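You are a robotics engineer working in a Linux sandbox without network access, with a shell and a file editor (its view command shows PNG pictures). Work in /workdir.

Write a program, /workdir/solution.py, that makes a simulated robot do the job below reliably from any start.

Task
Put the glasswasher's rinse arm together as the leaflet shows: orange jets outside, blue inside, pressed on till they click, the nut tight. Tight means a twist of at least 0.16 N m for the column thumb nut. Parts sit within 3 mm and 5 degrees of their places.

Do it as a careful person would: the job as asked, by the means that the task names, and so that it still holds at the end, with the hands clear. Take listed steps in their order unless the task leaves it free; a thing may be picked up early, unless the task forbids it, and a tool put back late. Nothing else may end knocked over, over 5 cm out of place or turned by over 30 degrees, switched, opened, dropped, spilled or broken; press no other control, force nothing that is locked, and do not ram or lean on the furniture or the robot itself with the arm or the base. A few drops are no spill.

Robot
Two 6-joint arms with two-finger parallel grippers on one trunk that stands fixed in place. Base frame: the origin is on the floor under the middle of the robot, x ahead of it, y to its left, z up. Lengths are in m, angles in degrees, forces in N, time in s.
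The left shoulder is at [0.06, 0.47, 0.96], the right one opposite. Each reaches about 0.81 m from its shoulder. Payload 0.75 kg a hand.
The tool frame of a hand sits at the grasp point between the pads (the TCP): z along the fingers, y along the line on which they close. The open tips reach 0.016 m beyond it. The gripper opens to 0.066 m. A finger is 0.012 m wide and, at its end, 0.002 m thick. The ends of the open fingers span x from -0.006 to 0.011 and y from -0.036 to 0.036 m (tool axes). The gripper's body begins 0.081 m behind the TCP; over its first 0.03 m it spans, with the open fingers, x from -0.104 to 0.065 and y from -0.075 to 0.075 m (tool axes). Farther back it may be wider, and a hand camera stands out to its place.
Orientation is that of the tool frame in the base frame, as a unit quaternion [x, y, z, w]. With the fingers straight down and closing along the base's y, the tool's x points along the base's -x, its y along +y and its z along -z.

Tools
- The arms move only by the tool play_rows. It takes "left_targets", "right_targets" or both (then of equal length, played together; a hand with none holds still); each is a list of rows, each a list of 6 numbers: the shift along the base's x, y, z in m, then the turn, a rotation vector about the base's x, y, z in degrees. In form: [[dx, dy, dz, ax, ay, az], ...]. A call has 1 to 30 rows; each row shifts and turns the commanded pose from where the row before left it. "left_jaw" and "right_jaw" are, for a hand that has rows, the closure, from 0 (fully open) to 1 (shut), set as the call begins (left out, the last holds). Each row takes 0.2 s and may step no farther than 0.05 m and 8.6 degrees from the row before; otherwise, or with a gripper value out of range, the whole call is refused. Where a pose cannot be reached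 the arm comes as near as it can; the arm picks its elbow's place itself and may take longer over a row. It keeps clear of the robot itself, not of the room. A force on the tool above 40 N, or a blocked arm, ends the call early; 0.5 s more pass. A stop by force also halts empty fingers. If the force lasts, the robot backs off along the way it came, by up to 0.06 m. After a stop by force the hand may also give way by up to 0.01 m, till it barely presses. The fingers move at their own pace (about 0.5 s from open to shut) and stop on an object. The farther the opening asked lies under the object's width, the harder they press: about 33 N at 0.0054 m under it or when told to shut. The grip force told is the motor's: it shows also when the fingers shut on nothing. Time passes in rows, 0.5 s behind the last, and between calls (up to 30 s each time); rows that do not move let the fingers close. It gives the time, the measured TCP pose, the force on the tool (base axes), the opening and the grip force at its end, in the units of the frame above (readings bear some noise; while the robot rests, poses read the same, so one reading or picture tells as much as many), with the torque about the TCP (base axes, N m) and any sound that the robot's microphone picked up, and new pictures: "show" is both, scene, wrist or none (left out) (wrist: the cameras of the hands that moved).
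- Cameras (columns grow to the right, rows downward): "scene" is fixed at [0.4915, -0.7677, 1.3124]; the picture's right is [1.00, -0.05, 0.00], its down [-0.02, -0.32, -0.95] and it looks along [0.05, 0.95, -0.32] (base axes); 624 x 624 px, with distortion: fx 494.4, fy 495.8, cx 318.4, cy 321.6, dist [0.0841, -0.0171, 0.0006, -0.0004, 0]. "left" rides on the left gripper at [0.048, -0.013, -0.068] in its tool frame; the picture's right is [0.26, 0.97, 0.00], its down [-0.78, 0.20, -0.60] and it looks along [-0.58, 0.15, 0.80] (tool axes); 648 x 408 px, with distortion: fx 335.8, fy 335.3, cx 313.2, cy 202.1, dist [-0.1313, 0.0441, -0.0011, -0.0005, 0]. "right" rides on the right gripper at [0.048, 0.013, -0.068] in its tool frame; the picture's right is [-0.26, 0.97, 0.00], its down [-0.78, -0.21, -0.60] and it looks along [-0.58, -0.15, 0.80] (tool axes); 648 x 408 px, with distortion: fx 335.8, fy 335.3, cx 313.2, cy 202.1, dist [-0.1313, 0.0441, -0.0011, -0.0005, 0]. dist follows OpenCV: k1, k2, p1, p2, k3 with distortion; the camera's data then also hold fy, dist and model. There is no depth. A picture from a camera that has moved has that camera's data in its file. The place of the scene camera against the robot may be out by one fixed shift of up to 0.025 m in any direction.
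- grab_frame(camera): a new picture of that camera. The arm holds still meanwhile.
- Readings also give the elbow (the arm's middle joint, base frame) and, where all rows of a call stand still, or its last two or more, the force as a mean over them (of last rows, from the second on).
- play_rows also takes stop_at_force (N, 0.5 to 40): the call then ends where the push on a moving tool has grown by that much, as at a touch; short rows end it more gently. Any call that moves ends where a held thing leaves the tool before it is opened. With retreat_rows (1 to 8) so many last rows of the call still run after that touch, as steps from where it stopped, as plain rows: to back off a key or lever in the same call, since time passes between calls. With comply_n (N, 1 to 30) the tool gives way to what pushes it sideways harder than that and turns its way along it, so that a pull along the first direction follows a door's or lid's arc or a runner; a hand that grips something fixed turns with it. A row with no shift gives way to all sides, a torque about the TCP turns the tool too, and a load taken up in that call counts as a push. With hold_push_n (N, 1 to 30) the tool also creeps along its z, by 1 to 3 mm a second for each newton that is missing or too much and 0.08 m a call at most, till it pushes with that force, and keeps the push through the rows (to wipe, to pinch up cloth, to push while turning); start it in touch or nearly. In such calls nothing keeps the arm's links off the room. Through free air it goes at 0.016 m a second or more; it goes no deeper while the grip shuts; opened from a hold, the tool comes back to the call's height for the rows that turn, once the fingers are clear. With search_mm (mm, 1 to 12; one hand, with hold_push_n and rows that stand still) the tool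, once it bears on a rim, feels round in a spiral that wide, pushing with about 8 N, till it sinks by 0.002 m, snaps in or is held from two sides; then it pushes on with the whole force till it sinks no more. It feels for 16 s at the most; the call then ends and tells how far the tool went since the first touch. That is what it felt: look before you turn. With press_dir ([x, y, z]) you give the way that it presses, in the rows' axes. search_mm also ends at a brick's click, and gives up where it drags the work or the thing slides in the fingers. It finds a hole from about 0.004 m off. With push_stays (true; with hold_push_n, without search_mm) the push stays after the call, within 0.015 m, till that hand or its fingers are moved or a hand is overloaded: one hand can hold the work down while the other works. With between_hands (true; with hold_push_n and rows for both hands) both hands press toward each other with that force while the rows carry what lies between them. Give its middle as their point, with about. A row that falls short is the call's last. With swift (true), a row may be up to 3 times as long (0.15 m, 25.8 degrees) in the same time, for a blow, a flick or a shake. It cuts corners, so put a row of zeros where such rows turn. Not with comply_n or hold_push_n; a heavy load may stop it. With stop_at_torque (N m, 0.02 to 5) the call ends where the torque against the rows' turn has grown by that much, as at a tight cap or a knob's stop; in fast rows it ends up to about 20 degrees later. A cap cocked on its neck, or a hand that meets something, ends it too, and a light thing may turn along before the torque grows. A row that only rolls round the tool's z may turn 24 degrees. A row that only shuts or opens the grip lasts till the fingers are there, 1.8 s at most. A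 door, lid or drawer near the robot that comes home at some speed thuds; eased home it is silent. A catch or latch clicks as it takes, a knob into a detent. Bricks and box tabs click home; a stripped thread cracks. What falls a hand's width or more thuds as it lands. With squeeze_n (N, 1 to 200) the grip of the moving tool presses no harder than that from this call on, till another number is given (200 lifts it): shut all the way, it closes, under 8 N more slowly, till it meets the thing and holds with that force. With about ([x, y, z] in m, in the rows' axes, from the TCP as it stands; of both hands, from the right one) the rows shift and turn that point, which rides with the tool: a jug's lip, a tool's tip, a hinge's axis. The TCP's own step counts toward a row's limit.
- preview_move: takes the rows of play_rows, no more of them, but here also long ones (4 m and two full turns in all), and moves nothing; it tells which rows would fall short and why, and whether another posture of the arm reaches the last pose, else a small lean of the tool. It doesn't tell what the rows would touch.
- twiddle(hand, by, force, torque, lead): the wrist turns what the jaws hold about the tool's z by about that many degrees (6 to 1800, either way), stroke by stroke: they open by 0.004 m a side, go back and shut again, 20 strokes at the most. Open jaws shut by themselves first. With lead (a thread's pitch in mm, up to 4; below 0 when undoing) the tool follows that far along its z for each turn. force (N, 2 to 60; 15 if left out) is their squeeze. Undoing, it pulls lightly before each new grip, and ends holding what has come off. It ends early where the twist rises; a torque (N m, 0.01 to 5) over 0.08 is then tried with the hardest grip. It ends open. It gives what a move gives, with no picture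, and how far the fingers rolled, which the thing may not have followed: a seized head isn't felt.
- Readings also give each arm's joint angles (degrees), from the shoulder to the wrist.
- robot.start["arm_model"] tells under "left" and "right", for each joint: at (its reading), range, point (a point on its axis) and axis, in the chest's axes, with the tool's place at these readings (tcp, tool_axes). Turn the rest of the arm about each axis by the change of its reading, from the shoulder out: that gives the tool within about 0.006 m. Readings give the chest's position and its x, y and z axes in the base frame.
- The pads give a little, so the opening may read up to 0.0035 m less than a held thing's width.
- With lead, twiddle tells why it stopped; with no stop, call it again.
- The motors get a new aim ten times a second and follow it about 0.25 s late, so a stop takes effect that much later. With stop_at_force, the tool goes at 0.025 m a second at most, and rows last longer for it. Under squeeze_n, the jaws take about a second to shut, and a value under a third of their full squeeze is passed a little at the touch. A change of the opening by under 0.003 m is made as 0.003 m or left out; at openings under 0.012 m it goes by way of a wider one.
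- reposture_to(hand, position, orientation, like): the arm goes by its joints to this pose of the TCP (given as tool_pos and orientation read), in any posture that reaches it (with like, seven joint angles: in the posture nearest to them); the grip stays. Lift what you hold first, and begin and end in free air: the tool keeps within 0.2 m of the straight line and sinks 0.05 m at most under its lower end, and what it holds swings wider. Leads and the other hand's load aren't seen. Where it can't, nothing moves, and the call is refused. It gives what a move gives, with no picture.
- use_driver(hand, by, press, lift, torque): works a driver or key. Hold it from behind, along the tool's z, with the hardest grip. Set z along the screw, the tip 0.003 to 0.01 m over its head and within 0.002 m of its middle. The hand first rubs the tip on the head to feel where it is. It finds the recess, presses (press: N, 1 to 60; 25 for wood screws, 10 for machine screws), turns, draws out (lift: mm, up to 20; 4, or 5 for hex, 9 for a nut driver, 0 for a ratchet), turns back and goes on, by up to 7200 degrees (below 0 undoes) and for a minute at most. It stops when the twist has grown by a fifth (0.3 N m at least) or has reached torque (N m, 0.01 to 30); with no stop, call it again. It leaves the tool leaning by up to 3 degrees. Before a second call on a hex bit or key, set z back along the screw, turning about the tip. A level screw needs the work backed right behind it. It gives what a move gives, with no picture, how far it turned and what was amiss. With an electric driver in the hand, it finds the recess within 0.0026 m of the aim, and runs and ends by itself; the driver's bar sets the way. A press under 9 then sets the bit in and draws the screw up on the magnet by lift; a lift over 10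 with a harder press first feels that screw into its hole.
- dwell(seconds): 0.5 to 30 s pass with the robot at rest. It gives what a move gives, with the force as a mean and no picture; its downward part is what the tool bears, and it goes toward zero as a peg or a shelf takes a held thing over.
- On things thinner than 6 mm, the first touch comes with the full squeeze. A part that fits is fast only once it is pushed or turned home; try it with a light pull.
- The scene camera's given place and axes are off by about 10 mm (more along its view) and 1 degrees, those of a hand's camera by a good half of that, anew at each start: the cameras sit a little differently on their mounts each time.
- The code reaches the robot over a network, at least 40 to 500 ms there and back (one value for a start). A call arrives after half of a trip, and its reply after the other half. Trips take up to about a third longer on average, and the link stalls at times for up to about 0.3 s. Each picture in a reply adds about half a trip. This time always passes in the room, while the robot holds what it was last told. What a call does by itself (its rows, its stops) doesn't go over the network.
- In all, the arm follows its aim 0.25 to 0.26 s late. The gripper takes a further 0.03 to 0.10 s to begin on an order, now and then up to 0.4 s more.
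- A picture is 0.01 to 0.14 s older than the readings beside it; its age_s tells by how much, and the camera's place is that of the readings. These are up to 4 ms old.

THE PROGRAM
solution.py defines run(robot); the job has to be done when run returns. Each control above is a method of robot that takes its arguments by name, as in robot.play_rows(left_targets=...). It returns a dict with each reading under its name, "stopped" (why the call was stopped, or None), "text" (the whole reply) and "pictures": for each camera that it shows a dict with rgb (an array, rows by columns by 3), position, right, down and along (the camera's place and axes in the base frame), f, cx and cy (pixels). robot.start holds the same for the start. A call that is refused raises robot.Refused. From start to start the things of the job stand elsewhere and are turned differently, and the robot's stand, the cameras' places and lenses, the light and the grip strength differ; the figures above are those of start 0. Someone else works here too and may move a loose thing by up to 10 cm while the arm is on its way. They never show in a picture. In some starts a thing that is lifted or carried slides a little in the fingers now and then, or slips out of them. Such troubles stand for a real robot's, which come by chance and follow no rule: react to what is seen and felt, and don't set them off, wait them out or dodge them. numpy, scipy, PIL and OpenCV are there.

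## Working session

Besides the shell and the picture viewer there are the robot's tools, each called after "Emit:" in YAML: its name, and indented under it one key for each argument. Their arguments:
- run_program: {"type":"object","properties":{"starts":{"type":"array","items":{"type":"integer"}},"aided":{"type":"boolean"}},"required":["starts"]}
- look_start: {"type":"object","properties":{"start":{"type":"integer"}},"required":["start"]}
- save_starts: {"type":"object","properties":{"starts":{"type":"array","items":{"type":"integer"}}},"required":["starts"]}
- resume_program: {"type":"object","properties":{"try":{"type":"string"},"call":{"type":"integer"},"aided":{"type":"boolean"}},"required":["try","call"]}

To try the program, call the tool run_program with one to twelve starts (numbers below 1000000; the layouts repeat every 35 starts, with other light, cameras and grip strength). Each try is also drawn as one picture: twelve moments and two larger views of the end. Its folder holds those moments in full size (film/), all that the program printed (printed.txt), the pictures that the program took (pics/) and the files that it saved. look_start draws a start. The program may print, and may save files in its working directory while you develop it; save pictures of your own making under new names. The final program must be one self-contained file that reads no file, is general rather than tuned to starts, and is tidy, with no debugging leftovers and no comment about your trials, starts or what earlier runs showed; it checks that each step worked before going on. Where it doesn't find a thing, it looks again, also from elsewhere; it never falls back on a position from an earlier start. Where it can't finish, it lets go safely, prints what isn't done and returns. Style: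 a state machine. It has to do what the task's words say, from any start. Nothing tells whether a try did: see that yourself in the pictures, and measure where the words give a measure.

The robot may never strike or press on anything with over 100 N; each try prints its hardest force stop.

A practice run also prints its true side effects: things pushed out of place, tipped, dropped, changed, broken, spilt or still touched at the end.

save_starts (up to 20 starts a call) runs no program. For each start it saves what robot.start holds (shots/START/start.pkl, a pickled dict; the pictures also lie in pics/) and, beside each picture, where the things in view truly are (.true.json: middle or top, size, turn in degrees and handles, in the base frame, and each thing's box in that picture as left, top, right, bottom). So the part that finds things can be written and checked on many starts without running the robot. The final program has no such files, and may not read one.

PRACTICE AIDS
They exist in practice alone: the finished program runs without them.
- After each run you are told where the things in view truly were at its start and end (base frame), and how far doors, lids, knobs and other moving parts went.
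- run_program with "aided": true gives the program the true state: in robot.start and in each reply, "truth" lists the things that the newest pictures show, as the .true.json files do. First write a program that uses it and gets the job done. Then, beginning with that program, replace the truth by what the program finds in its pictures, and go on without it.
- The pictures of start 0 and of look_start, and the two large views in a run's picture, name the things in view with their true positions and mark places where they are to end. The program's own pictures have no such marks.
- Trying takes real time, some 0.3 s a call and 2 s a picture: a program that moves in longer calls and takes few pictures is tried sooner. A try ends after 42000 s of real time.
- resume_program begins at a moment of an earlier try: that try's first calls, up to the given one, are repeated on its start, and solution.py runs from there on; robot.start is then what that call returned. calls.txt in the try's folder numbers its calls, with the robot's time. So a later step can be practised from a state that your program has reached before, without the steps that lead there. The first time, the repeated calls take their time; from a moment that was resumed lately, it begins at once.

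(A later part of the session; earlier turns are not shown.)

```bash
cd /workdir; cat /tmp/plan.log | tail -120; ls; wc -l src/*
```

```text
2 8s re3 drag 0 in88 ring:L-7(1) arm:L15(3)@60 blue:L-45(5) blue:R-52n(18) oran:L-52(10) oran:R90(34)>[47,-12]L-45 coll:R15(31)>[37,-8]L-30 nut:R-23(39)>[32,12]L-0n
3 8s re2 drag 0 in87 ring:L-0(1) arm:L15(2)@75 blue:R-52n(11) blue:L-180e(43)>[37,28]L-45 oran:R-52(5) oran:L-52(7) coll:L-15(1) nut:R-15(33)>[31,8]L-0
4 9s re4 drag 0 in65 ring:L-0(1) arm:L-23(5)@30 blue:R82(31)>[42,-4]R-52 blue:L82(30)>[51,28]L-52 oran:L-52(6) oran:L-52n(22) coll:L23(5) nut:R-7(56)>[42,-4]L23>[42,24]L-0
5 6s re1 drag 11 in77 ring:L-0(1) arm:L-23(4)@60 blue:R-52(5) blue:L-52n(12) oran:R-52(7) oran:L-52(6) coll:R38(9) nut:R23(33)>[31,11]L-0
ck
data
dev
pics
runs
shots
solution.py
src
start0
    16 src/00_head.py
   155 src/10_geometry.py
   123 src/20_camera.py
   184 src/30_hand.py
   182 src/40_calibration.py
   225 src/50_shapes.py
   191 src/60_finding.py
   343 src/70_planning.py
   110 src/75_scene.py
   113 src/80_moving.py
   116 src/85_seeing.py
   481 src/90_job.py
  2239 total
```

```bash
cd /workdir; cat dev/trace.py; cat dev/build.py
```

```text
# ================================================================== development tracing (never in the final file)
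import os, sys, time, pickle, traceback
_LOG = None
_CPU = time.process_time()
def f1(v, n=1): return '[' + ' '.join(f'{x:.{n}f}' for x in np.ravel(v)) + ']'
def log(*a):
    global _LOG
    if _LOG is None: _LOG = open(os.environ.get('TRACELOG', 'log.txt'), 'w')
    print(*a, file=_LOG, flush=True)
NAMES = {COLUMN: 'col', ARM: 'arm', RING: 'ring', COLLAR: 'collar', JET: 'jet', NUT: 'nut'}
TRUE = {COLUMN: 'rinse column', ARM: 'rinse arm', RING: 'bearing ring', COLLAR: 'thrust collar', JET: 'rinse jet', NUT: 'column thumb nut'}
class Rec:
    def __init__(s, robot):
        s.r = robot; s.start = robot.start; s.Refused = robot.Refused; s.n = 0; s.job = None
        s.f = None if hasattr(robot, 'replaying') else open('log.pkl', 'wb'); s._w('start', {}, robot.start, 0)
    def _w(s, name, kw, r, dt):
        if s.f is None: return
        r = dict(r)
        if r.get('pictures'): r['pictures'] = {c: {**p, 'rgb': cv2.imencode('.png', p['rgb'], [cv2.IMWRITE_PNG_COMPRESSION, 1])[1]} for c, p in r['pictures'].items()}
        pickle.dump((name, kw, r, dt), s.f); s.f.flush()
    def __getattr__(s, name):
        def f(**kw):
            t = time.time()
            try: r = getattr(s.r, name)(**kw)
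            except s.Refused as e:
                log('REFUSED', name, e); s._w(name, kw, {'refused': str(e)}, 0); raise
            s.n += 1; s._w(name, kw, r, time.time() - t); return r
        return f
JOB = None
def overlay(view, items, S=400):
    uvs = [seen_edges(sh, T, view, [o for o in items if o[1] is not T])[1] for sh, T in items]
    a = uvs[0] if len(uvs[0]) else view.project(items[0][1][:3, 3])[None]
    c = (a.min(0) + a.max(0)) / 2; h = max(45, np.ptp(a, axis=0).max() * 0.62); k = S / (2 * h)
    im = cv2.warpAffine(view.rgb[:, :, ::-1], np.array([[k, 0, -(c[0] - h) * k], [0, k, -(c[1] - h) * k]]), (S, S), flags=cv2.INTER_CUBIC)
    for uv, col in zip(uvs, [(255, 0, 255), (0, 255, 255)] * 9):
        for p in (uv - c + h) * k: cv2.circle(im, (int(round(p[0] * 4)), int(round(p[1] * 4))), 6, col, -1, 16, 2)
    return im
def shot(view, items, tag):
    os.makedirs('fit', exist_ok=True); im = overlay(view, items); t = f'{JOB.rig.robot.n} {tag}'
    cv2.putText(im, t, (4, 16), 0, 0.5, (0, 0, 0), 3); cv2.putText(im, t, (4, 16), 0, 0.5, (255, 255, 255), 1)
    cv2.imwrite(f'fit/{JOB.rig.robot.n:03d}_{tag.split()[0]}.jpg', im)
def pstr(T): return f1(T[:3, 3] * 1000) + f' t{tilt_of(T) / DEG:.1f}'
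def truth(shape, near=None):
    ts = [t for t in JOB.rig.reply.get('truth') or [] if t['name'] == TRUE[shape]]
    if not ts: return ''
    t = min(ts, key=lambda t: np.linalg.norm(np.subtract(t['centre'], near if near is not None else 0)))
    return f"  TRUE {f1(np.array(t['centre']) * 1000, 0)} y{t['yaw']:.0f} t{t['tilt']}"
def hook(owner, name):
    def deco(after):
        get = (lambda: owner[name]) if isinstance(owner, dict) else (lambda: getattr(owner, name)); old = get()
        @functools.wraps(old)
        def new(*a, **k):
            r = old(*a, **k)
            try: after(r, *a, **k)
            except Exception: log('TRACE ERROR', traceback.format_exc())
            return r
        owner.__setitem__(name, new) if isinstance(owner, dict) else setattr(owner, name, new)
    return deco
G = globals(); LASTFIT = []
@hook(Fit, '__init__')
def _(r, self, *a, **k): LASTFIT[:] = [self]
@hook(Rig, 'call')
def _(r, self, control, **k):
    who = [f.f_code.co_name for f in (sys._getframe(i) for i in range(2, 8))]; who = [w for w in who if w not in ('play', 'follow', 'new', 'send', 'take_route')]
    for h in self.hands.values():
        if h.side + '_targets' in k or k.get('hand') == h.side:
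            log(f"  {self.robot.n} {r['clock']:.0f}s {h.side[0]} {who[0]:9s} r{len(k.get(h.side + '_targets', []))} {f1(h.pose[:3, 3] * 1000)} F{f1(h.force, 0)} w{h.opening * 1000:.1f}" + (f' q6 {h.q[5] / DEG:.0f} tau {h.torques[5]:.3f}' if who[0] == 'roll' else ''),
                r.get('stopped') or '', r.get('heard') or '', 'OUT OF REACH' * ('out of reach' in r['text']))
@hook(G, 'calibrate')
def _(r, hands, views): log('calib', r, *[f1(h.errors * np.r_[[57.3] * 6, [1000] * 6, [57.3] * 3]) for h in hands])
@hook(G, 'convincing')
def _(r, part, fit):
    if fit is not None: part.lastfit = fit
@hook(G, 'find_again')
def _(r, part, views, scene):
    f = getattr(part, 'lastfit', None); part.lastfit = None
    log('     find', part.name, r, *([pstr(f.pose), f'h{heading(f.pose[:3, 0 if part.shape is ARM else 2]) / DEG:.0f} s{f.score:.2f} c{colour_share(part, f.pose, f.views):.2f}', truth(part.shape, f.pose[:3, 3])] if f else []))
    if f and len(views) < 8: shot(f.views[0], [(part.shape, f.pose)], f'find {f.score:.2f}')
@hook(G, 'fit_from_near')
def _(f, part, view, scene):
    log('     near', pstr(f.pose), 'd', f1(step_between(part.pose, f.pose) * np.r_[[1000] * 3, [57.3] * 3]), f's{f.score:.2f} n{f.count}', truth(part.shape, f.pose[:3, 3])); shot(view, [(part.shape, f.pose)], f'near {f.score:.2f}')
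@hook(G, 'fit_in_hand')
def _(f, load, view):
    log('     held', f1(load.hold[:3, 3] * 1000), f'p{pitch_of(load.hold) / DEG:.1f} ay{load.hold[1, 2] * 57.3:.1f} taken', f1(load.taken[:3, 3] * 1000), f'p{pitch_of(load.taken) / DEG:.1f} s{f.score:.2f} n{f.count}', pstr(f.pose), truth(load.part.shape, f.pose[:3, 3])); shot(view, [(load.part.shape, f.pose)], f'held {f.score:.2f}')
@hook(G, 'fit_column')
def _(r, view, scene):
    f = LASTFIT[0]; log('     column', r, pstr(f.pose), f1(scene.column.pose[:3, 3] * 1000), f's{f.score:.2f} n{f.count}', truth(COLUMN)); shot(view, [(COLUMN, f.pose)] + scene.things(scene.column), f'col {f.score:.2f}')
@hook(G, 'fit_arm')
def _(r, view, scene):
    f = LASTFIT[0]; log('     arm', r, pstr(f.pose), f'y{heading(f.pose[:3, 0]) / DEG:.1f} slope{f.pose[2, 0] * 57.3:.1f} s{f.score:.2f} n{f.count}', truth(ARM), truth(COLUMN)); shot(view, [(ARM, f.pose)] + scene.things(scene.arm), f'arm {f.score:.2f}')
@hook(G, 'seen_in_place')
def _(r, part, view, scene):
    f = LASTFIT[0]; log('     inplace', part.name, r, 'd', f1((f.pose - part.pose)[:3, 3] * 1000), f's{f.score:.2f} n{f.count} c{colour_share(part, f.pose, [view]):.2f}', truth(part.shape, f.pose[:3, 3])); shot(view, [(part.shape, f.pose)], f'place{NAMES[part.shape]}{part.spigot or ""} {f.score:.2f}')
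def cstr(c): return 'none' if c is None else f"{c.hand.side} cost {c.cost:.1f} hold p{pitch_of(c.hold) / DEG:.0f} at {f1((c.tool @ c.hold)[:3, 3] * 1000, 0)} yaw {heading(-c.tool[:3, 0]) / DEG:.0f} pitch {math.asin(-c.tool[2, 0]) / DEG:.0f} open {c.opening * 1000:.0f} q{f1(c.hand.joints_for(c.tool) / DEG, 0)} seat {c.seat and (c.seat.spigot or 'col')}"
@hook(Planner, 'pick')
def _(c, self, pose, roughly=False):
    if not roughly: log('     PICK', cstr(c))
@hook(Planner, 'place')
def _(c, self, *a, **k): log('     PLACE', cstr(c))
@hook(Mover, 'settle')
def _(r, self, hand, tool, tolerance, point=(0, 0, 0), tries=4): log('     settled', f1((carry(hand.pose, point) - carry(tool, point)) * 1000))
@hook(Mover, 'lower')
def _(r, self, hand, tool, heights, point): log('     lowered', f1((carry(hand.pose, point) - carry(tool, point)) * 1000), 'of', f1(np.array(heights) * 1000))
def run(robot):
    global JOB
    job = JOB = Job(Rec(robot)); state = job.survey; marks = []
    while state is not None:
        name = getattr(state, 'func', state).__name__
        log(f"== {name} {job.part.name if job.part else ''} t={job.rig.reply['clock']:.0f} cpu={time.process_time() - _CPU:.0f}")
        try: state = state()
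        except Setback as setback:
            log('!! SETBACK', setback); state = functools.partial(job.recover, setback)
        except Exception:
            log('!! CRASH', traceback.format_exc()); raise
        if os.path.exists('/workdir/STOP'): log('!! STOP FILE'); break
    import resource
    log('END', [p.name for p in job.scene.parts if not p.done] if job.scene else None, f"t={job.rig.reply['clock']:.0f} cpu={time.process_time() - _CPU:.0f} rss={resource.getrusage(0).ru_maxrss // 1000}")
import glob,sys
src=''.join(open(f).read() for f in sorted(glob.glob('/workdir/src/*.py'))).rstrip()+'\n'
open('/workdir/dev/lib.py','w').write(src)
if 'final' in sys.argv: open('/workdir/solution.py','w').write(src)
if 'trace' in sys.argv: open('/workdir/solution.py','w').write(src+open('/workdir/dev/trace.py').read())
```

```bash
cd /workdir; ps aux | grep tplan | head; cat src/00_head.py src/10_geometry.py src/20_camera.py src/30_hand.py
```

```text
agent     5522  0.0  0.0   4320  2668 ?        S    12:24   0:00 grep tplan
"""Puts the glasswasher's rinse arm together as the leaflet shows."""
import collections
import functools
import itertools
import math

import cv2
import numpy as np
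from scipy.optimize import least_squares
from scipy.spatial.transform import Rotation

cv2.setNumThreads(1)
MM = 0.001
DEG = math.pi / 180


# ------------------------------------------------------------------ geometry

UP = np.array([0.0, 0.0, 1.0])
FINGERS_DOWN = np.diag([-1.0, 1.0, -1.0])


def rot_x(a):
    c, s = math.cos(a), math.sin(a)
    return np.array([[1, 0, 0], [0, c, -s], [0, s, c]])


def rot_y(a):
    c, s = math.cos(a), math.sin(a)
    return np.array([[c, 0, s], [0, 1, 0], [-s, 0, c]])


def rot_z(a):
    c, s = math.cos(a), math.sin(a)
    return np.array([[c, -s, 0], [s, c, 0], [0, 0, 1]])


def rot_of(vector):
    return cv2.Rodrigues(np.asarray(vector, float).reshape(3, 1))[0]


def vector_of(rotation):
    return Rotation.from_matrix(rotation).as_rotvec()


def unit(v):
    return v / (np.linalg.norm(v, axis=-1, keepdims=True) + 1e-12)


def angle_between(a, b):
    return math.acos(np.clip(unit(np.asarray(a, float)) @ unit(np.asarray(b, float)), -1, 1))


def wrap(a):
    return (a + math.pi) % (2 * math.pi) - math.pi


def heading(v):
    return math.atan2(v[1], v[0])


def level(angle):
    return np.array([math.cos(angle), math.sin(angle), 0.0])


def turn_onto(a, b):
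    """The smallest rotation that takes direction a to direction b."""
    axis = np.cross(a, b)
    if np.linalg.norm(axis) < 1e-9:
        axis = np.cross(a, [1, 0, 0] if abs(unit(a)[0]) < 0.9 else [0, 1, 0])
    return rot_of(unit(axis) * angle_between(a, b))


def frame(rotation=None, position=(0, 0, 0)):
    pose = np.eye(4)
    if rotation is not None:
        pose[:3, :3] = rotation
    pose[:3, 3] = position
    return pose


def inverse(pose):
    return frame(pose[:3, :3].T, -pose[:3, :3].T @ pose[:3, 3])


def carry(pose, points):
    return np.asarray(points) @ pose[:3, :3].T + pose[:3, 3]


def shifted(poses, shift):
    moved = np.array(poses, float)
    moved[..., :3, 3] += shift
    return moved


def nudged(pose, step):
    """The pose after a shift (step[:3]) and a turn (step[3:]) about its own origin, both in outer axes."""
    return frame(rot_of(step[3:6]) @ pose[:3, :3], pose[:3, 3] + step[:3])


def step_between(a, b):
    return np.r_[b[:3, 3] - a[:3, 3], vector_of(b[:3, :3] @ a[:3, :3].T)]


def attitude(yaw, pitch=0.0, roll=0.0):
    """Fingers down with the camera looking along yaw, then raised that way by pitch and sideways by roll."""
    return rot_z(yaw) @ rot_y(-pitch) @ rot_x(roll) @ FINGERS_DOWN


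def slopes_of(function, x, steps):
    """A function's value and its Jacobian, by forward differences."""
    value = function(x)
    return value, np.stack([(function(x + d) - value) / d.sum() for d in np.diag(steps)], -1)


def newton_step(residuals, x, steps):
    value, slopes = slopes_of(residuals, x, steps)
    return x - steps * np.linalg.lstsq(slopes * steps, value, rcond=None)[0]


# ------------------------------------------------------------------ the arms' kinematics

SHOULDERS = {'left': np.array([0.06, 0.47, 0.96]), 'right': np.array([0.06, -0.47, 0.96])}
UPPER_ARM = np.array([0.05955, 0.0, 0.3])
FOREARM = 0.3
WRIST_TO_TCP = 0.1998
JOINT_MIN = np.radians([-170, -100, 20, -150, 8, -168])
JOINT_MAX = np.radians([170, 68, 170, 150, 124.5, 168])


def chain(side, q):
    """The tool's pose, and a point on and the direction of each joint's axis."""
    waist = rot_z(q[0])
    upper = waist @ rot_y(q[1])
    fore = upper @ rot_y(q[2])
    rolled = fore @ rot_z(q[3])
    hand = rolled @ rot_y(q[4])
    shoulder = SHOULDERS[side]
    elbow = shoulder + upper @ UPPER_ARM
    wrist = elbow + FOREARM * fore[:, 2]
    tool = frame(hand @ rot_z(q[5]), wrist + WRIST_TO_TCP * hand[:, 2])
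    points = np.array([shoulder, shoulder, elbow, elbow, wrist, wrist])
    axes = np.array([UP, upper[:, 1], fore[:, 1], fore[:, 2], hand[:, 1], hand[:, 2]])
    return tool, points, axes


def forward(side, q):
    return chain(side, q)[0]


def jacobian(side, q, point=(0, 0, 0)):
    tool, points, axes = chain(side, q)
    return np.vstack([np.cross(axes, carry(tool, point) - points).T, axes.T])


def solve_joints(side, poses):
    """Elbow-up joint angles for a tool pose or an array of them; NaN where the wrist is out of reach."""
    x, y, z = np.moveaxis(poses[..., :3, 3] - WRIST_TO_TCP * poses[..., :3, 2] - SHOULDERS[side], -1, 0)
    upper, kink = math.hypot(UPPER_ARM[0], UPPER_ARM[2]), math.atan2(UPPER_ARM[0], UPPER_ARM[2])
    cosine = (x * x + y * y + z * z - upper ** 2 - FOREARM ** 2) / (2 * upper * FOREARM)
    bend = np.arccos(np.where(np.abs(cosine) <= 1, cosine, np.nan))
    waist = np.arctan2(y, x)
    lean = np.arctan2(np.hypot(x, y), z) - np.arctan2(FOREARM * np.sin(bend), upper + FOREARM * cosine)
    cw, sw, cf, sf = (f(a)[..., None] for a in (waist, lean + bend) for f in (np.cos, np.sin))
    outward = cw * poses[..., 0, :3] + sw * poses[..., 1, :3]
    wx, wz = cf * outward - sf * poses[..., 2, :3], sf * outward + cf * poses[..., 2, :3]
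    wy = cw * poses[..., 1, :3] - sw * poses[..., 0, :3]
    return np.stack([waist, lean - kink, bend + kink, np.arctan2(wy[..., 2], wx[..., 2]),
                     np.arccos(np.clip(wz[..., 2], -1, 1)), np.arctan2(wz[..., 1], -wz[..., 0])], -1)


# ------------------------------------------------------------------ pictures

OTHER, GREEN, WOOD, PALE, BLUE, ORANGE, RED = range(7)


def colours_of(rgb):
    """The colour of each pixel. Warm tones are pale, wood or orange by their saturation against the top's."""
    hue, saturation, value = cv2.split(cv2.cvtColor(cv2.GaussianBlur(rgb, (0, 0), 1.0), cv2.COLOR_RGB2HSV))
    warm = (hue >= 7) & (hue <= 32) & (value >= 70)
    wood = np.median(np.r_[saturation[warm & (saturation > 60)][::20], np.full(100, 105)])
    tests = {GREEN: (hue >= 55) & (hue <= 99) & (saturation >= 35) & (value >= 35),
             PALE: (saturation < 0.55 * wood) & (value >= 60),
             WOOD: warm & (saturation <= wood + 38),
             ORANGE: warm,
             BLUE: (hue >= 100) & (hue <= 125) & (saturation >= 70) & (value >= 40),
             RED: ((hue < 7) | (hue >= 170)) & (saturation >= 90) & (value >= 40)}
    return np.select(list(tests.values()), list(tests), OTHER).astype(np.uint8)


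class View:
    """A hand camera's picture, with the joint readings and the opening at which it was taken."""

    def __init__(self, hand, picture):
        self.hand = hand
        self.q = hand.q.copy()
        self.opening = hand.opening
        self.rgb = np.ascontiguousarray(picture['rgb'][:, :, :3])
        self.size = np.array(self.rgb.shape[1::-1])
        self.focal = np.array([picture['f'], picture.get('fy', picture['f'])], float)
        self.centre = np.array([picture['cx'], picture['cy']], float)
        self.lens = np.array(picture.get('dist', np.zeros(5)), float)
        self.locate()

    def locate(self):
        self.tool = self.hand.pose_at(self.q)
        self.camera = self.tool @ self.hand.mount

    @property
    def eye(self):
        return self.camera[:3, 3]

    def hidden(self):
        return finger_mask(self, 3)

    def colours(self):
        return colours_of(self.rgb)

    def tones(self):
        return cv2.GaussianBlur(self.rgb.astype(np.int16) * 16, (0, 0), 0.6)

    def grain(self):
        """The edges' directions as vectors of twice their angle, blurred, with weak and strong edges nearly alike."""
        gx, gy = (cv2.Sobel(self.tones, cv2.CV_32F, *order, scale=1 / 128) for order in ((1, 0), (0, 1)))
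        doubled = np.dstack([(gx * gx - gy * gy).sum(2), 2 * (gx * gy).sum(2)])
        power = np.linalg.norm(doubled, axis=2, keepdims=True)
        doubled *= (self.hidden == 0)[..., None] * 1000 / (power + 150)
        return cv2.GaussianBlur(doubled, (0, 0), 1.5).astype(np.int16)

    def pixels(self, local):
        """Pixels of points in camera axes; far outside the picture for points that the lens can't see."""
        depth = np.maximum(local[..., 2], 1e-4)
        x, y = local[..., 0] / depth, local[..., 1] / depth
        r2 = x * x + y * y
        shrink = np.sqrt(np.minimum(1, 2.6 / (r2 + 1e-12)))
        x, y, r2 = x * shrink, y * shrink, np.minimum(r2, 2.6)
        k1, k2, p1, p2, k3 = self.lens
        radial = 1 + r2 * (k1 + r2 * (k2 + r2 * k3))
        bent = np.stack([x * radial + 2 * p1 * x * y + p2 * (r2 + 2 * x * x),
                         y * radial + p1 * (r2 + 2 * y * y) + 2 * p2 * x * y], -1)
        return bent * self.focal + self.centre

    def project(self, points):
        return self.pixels((np.asarray(points) - self.eye) @ self.camera[:3, :3])

    def local_rays(self, uv):
        matrix = np.array([[self.focal[0], 0, self.centre[0]], [0, self.focal[1], self.centre[1]], [0, 0, 1]])
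        flat = cv2.undistortPointsIter(np.asarray(uv, float).reshape(-1, 1, 2), matrix, self.lens,
                                       None, None, (cv2.TERM_CRITERIA_COUNT, 12, 0)).reshape(-1, 2)
        return np.c_[flat, np.ones(len(flat))]

    def on_plane(self, uv, height):
        rays = self.local_rays(uv) @ self.camera[:3, :3].T
        return self.eye + rays * ((height - self.eye[2]) / np.minimum(rays[:, 2], -1e-3))[:, None]

    def inside(self, uv, margin=2):
        return np.all((uv >= margin) & (uv <= self.size - 1 - margin), -1)


def sample(image, uv):
    """Bilinear samples of an image at an array of pixels."""
    flat = np.asarray(uv, np.float32).reshape(-1, 2)
    count = len(flat)
    grid = np.zeros((count // 1000 + 1, 1000, 2), np.float32)
    grid.reshape(-1, 2)[:count] = flat
    values = cv2.remap(image, grid, None, cv2.INTER_LINEAR, borderMode=cv2.BORDER_REPLICATE)
    return values.reshape((-1,) + image.shape[2:])[:count].reshape(uv.shape[:-1] + image.shape[2:])


def edge_strengths(view, uv, normals, reach):
    """How sharply the colour changes along each normal, at whole pixels from -reach to reach."""
    across = np.arange(-reach - 0.5, reach + 1)[None, :, None] * normals[:, None, :]
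    along = (normals[:, ::-1] * [-1, 1])[:, None, :]
    colours = sum(sample(view.tones, uv[:, None, :] + across + k * along) for k in (-1.2, 0, 1.2)) / 48
    return np.linalg.norm(np.diff(colours, axis=1), axis=2)


def nearest_edges(strengths, spread):
    """Per row the offset of the strongest edge near the middle, and its strength."""
    reach = strengths.shape[1] // 2
    inner = strengths[:, 1:-1]
    peaks = (inner >= strengths[:, :-2]) & (inner >= strengths[:, 2:])
    offsets = np.arange(1 - reach, reach)
    best = (np.sqrt(inner) * peaks * np.exp(-0.5 * (offsets / spread) ** 2)).argmax(1)
    rows = np.arange(len(best))
    a, b, c = (strengths[rows, best + k] for k in range(3))
    fraction = np.clip(0.5 * (c - a) / np.maximum(2 * b - a - c, 1e-6), -0.5, 0.5)
    return offsets[best] + fraction, b * peaks[rows, best]


# ------------------------------------------------------------------ one arm with its hand and camera

FULL_OPENING = 0.066
# Each joint rests somewhere in a band round its command: friction sets the width, weight the middle.
LAG_HALF_BAND = np.radians([0.12, 0.55, 0.42, 0.2, 0.21, 0.18])
LAG_MIDDLE = np.radians([0.0, -0.7, -0.35, 0.0, -0.1, 0.0])
LAG_PER_TORQUE = np.radians([0.25, 0.3, 0.34, 1.6, 0.65, 2.2])
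SAG_AT_REST = np.radians([0.0, -0.6, -0.33, 0.0, -0.1, 0.0])
ROW_TURN = 8.2 * DEG
ROLL_TURN = 23 * DEG


def nominal_mount(side):
    s = 1 if side == 'left' else -1
    axes = np.array([[0.2565 * s, 0.9665, 0], [-0.776, 0.2058 * s, -0.5965], [-0.5765, 0.153 * s, 0.8026]]).T
    return frame(Rotation.from_matrix(axes).as_matrix(), [0.0475, -0.013 * s, -0.0675])


class Hand:
    """Takes true poses in the base frame and turns them into rows for the robot."""

    def __init__(self, rig, side, start):
        self.rig, self.side = rig, side
        self.set_errors(np.zeros(15))
        self.read(start)
        self.middle = LAG_MIDDLE.copy()
        self.sense = np.zeros(6)
        self.load = None
        self.recover_command()

    def set_errors(self, errors):
        """Six joint offsets, the shift of the arm's foot, and the shift and turn of the camera on its mount."""
        self.errors = np.array(errors)
        self.mount = nominal_mount(self.side) @ frame(rot_of(errors[12:15]), errors[9:12])

    def read(self, reply):
        q = np.radians(reply[self.side + '_joint angles'])[[0, 1, 3, 4, 5, 6]]
        if self.side == 'left':
            q = q * [-1, 1, 1, -1, 1, -1]
        told = frame(Rotation.from_quat(reply[self.side + '_orientation']).as_matrix(), reply[self.side + '_tool_pos'])
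        weights = np.array([1 / (0.08 * MM)] * 3 + [1 / (0.05 * DEG)] * 3)
        system = np.vstack([jacobian(self.side, q) * weights[:, None], np.eye(6) / (0.035 * DEG)])
        misfit = np.r_[step_between(forward(self.side, q), told) * weights, np.zeros(6)]
        self.q = q + np.linalg.lstsq(system, misfit, rcond=None)[0]
        self.opening = float(reply[self.side + '_gripper_width'])
        self.grip_force = float(reply[self.side + '_gripper_force'])
        self.force = np.array(reply[self.side + '_force'], float)
        _, points, axes = chain(self.side, self.q)
        self.torques = np.cross(axes, points[4] - points) @ self.force + axes @ reply[self.side + '_moment']

    def recover_command(self):
        """Works out from the motors' torques where the robot holds its command, as after a stop."""
        self.command = self.q + SAG_AT_REST - LAG_PER_TORQUE * self.torques

    def pose_at(self, q):
        return shifted(forward(self.side, q + self.errors[:6]), self.errors[6:9])

    @property
    def pose(self):
        return self.pose_at(self.q)

    def joints_for(self, poses):
        """Joint readings at which the tool truly has a pose, or each of some poses; NaN where out of reach."""
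        q = solve_joints(self.side, shifted(poses, -self.errors[6:9])) - self.errors[:6]
        return np.where(np.all((q >= JOINT_MIN) & (q <= JOINT_MAX), -1, keepdims=True), q, np.nan)

    def commands_along(self, path):
        """Commands that make the joints follow a path, allowing for the friction band of each."""
        commands, last = [], self.q
        lag = self.command - self.q
        for q in path:
            moving = np.abs(q - last) > 0.05 * DEG
            self.sense = np.where(moving, np.sign(q - last), self.sense)
            lag = np.where(moving, self.middle + self.sense * LAG_HALF_BAND, lag)
            last = np.where(moving, q, last)
            commands.append(last + lag)
        return commands

    def rows_for(self, commands):
        """Rows through the commands, split where a step is too long, with the command that each row ends on."""
        rows, ends, last = [], [], self.command
        for command in commands:
            turn = ROLL_TURN if np.allclose(command[:5], last[:5]) else 8.5 * DEG
            for pieces in itertools.count(1):
                qs = np.linspace(last, command, pieces + 1)
                poses = [forward(self.side, q) for q in qs]
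                steps = np.array([step_between(a, b) for a, b in zip(poses, poses[1:])])
                if np.linalg.norm(steps[:, :3], axis=1).max() < 0.048 and \
                        np.linalg.norm(steps[:, 3:], axis=1).max() < turn:
                    break
            rows += [[*map(float, s[:3]), *map(float, np.degrees(s[3:]))] for s in steps]
            ends += list(qs[1:])
            last = command
        return rows, ends

    def learn_lag(self, before):
        """Follows the middle of each friction band, from the joints that have just moved in free air."""
        moved = (self.q - before) * self.sense > 0.2 * DEG
        seen = self.command - self.q - self.sense * LAG_HALF_BAND
        self.middle = np.where(moved, self.middle + 0.5 * (seen - self.middle), self.middle)

    def path_by_joints(self, goal, start=None, speed=0.2):
        start = self.q if start is None else start
        marks = [self.pose_at(q) for q in np.linspace(start, goal, 7)]
        steps = np.array([step_between(a, b) for a, b in zip(marks, marks[1:])])
        rows = 6 * max(np.linalg.norm(steps[:, :3], axis=1).max() / (0.2 * speed),
                       np.linalg.norm(steps[:, 3:], axis=1).max() / (0.95 * ROW_TURN))
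        return list(np.linspace(start, goal, max(1, math.ceil(rows)) + 1)[1:])

    def path_straight(self, goal, start=None, speed=0.1):
        """Joint readings along a straight move of the tool; None if any of it is out of reach."""
        start = self.pose if start is None else start
        step = step_between(start, goal)
        rows = max(1, math.ceil(max(np.linalg.norm(step[:3]) / (0.2 * speed), np.linalg.norm(step[3:]) / ROW_TURN)))
        path = [self.joints_for(nudged(start, step * (k + 1) / rows)) for k in range(rows)]
        return None if np.isnan(path).any() else path


class Rig:
    """The robot's two arms: sends their calls and keeps their readings."""

    def __init__(self, robot):
        self.robot = robot
        self.reply = robot.start
        self.clicks = 0
        self.hands = {side: Hand(self, side, robot.start) for side in SHOULDERS}

    def call(self, control, **arguments):
        self.reply = getattr(self.robot, control)(**arguments)
        self.clicks += any(word in str(self.reply.get('heard')) for word in ('snap', 'click'))
        for hand in self.hands.values():
            if hand.side + '_tool_pos' in self.reply:
                hand.read(self.reply)
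        return self.reply

    def view(self, hand):
        return View(hand, self.reply['pictures'][hand.side])

    def fell_short(self):
        return bool(self.reply.get('stopped')) or 'out of reach' in self.reply['text']

    def play(self, commands, openings=None, rest=0, look=False, **options):
        """Plays each hand's commands (a dict by hand) together; False if the robot ended the move early."""
        plans = {hand: hand.rows_for(path) for hand, path in commands.items()}
        length = max(len(rows) for rows, _ in plans.values()) + rest
        for first in range(0, length, 30):
            count = min(30, length - first)
            arguments = dict(options)
            for hand, (rows, ends) in plans.items():
                arguments[hand.side + '_targets'] = (rows[first:first + count] + [[0.0] * 6] * count)[:count]
                if openings and hand in openings:
                    arguments[hand.side + '_jaw'] = float(np.clip(1 - openings[hand] / FULL_OPENING, 0, 1))
            if look and first + count == length:
                arguments['show'] = 'wrist'
            self.call('play_rows', **arguments)
            if self.fell_short():
                for hand in plans:
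                    hand.recover_command()
                return False
            for hand, (_, ends) in plans.items():
                if ends:
                    hand.command = ends[min(first + count, len(ends)) - 1]
        return True

    def take_command(self, hand):
        """Tells the robot anew where to hold a hand, so that both agree on it. Only in free air."""
        tool = forward(hand.side, hand.command)
        try:
            self.call('reposture_to', hand=hand.side, position=tool[:3, 3].tolist(),
                      orientation=Rotation.from_matrix(tool[:3, :3]).as_quat().tolist(),
                      like=list(self.reply[hand.side + '_joint angles']))
        except self.robot.Refused:
            hand.recover_command()

    def follow(self, paths, free=True, **options):
        """Moves each hand's joints along its path (a dict by hand)."""
        before = {hand: (path[-2] if len(path) > 1 else hand.q) for hand, path in paths.items() if path}
        done = self.play({hand: hand.commands_along(path) for hand, path in paths.items()}, **options)
        if done and free:
            for hand, q in before.items():
                hand.learn_lag(q)
        return done
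```

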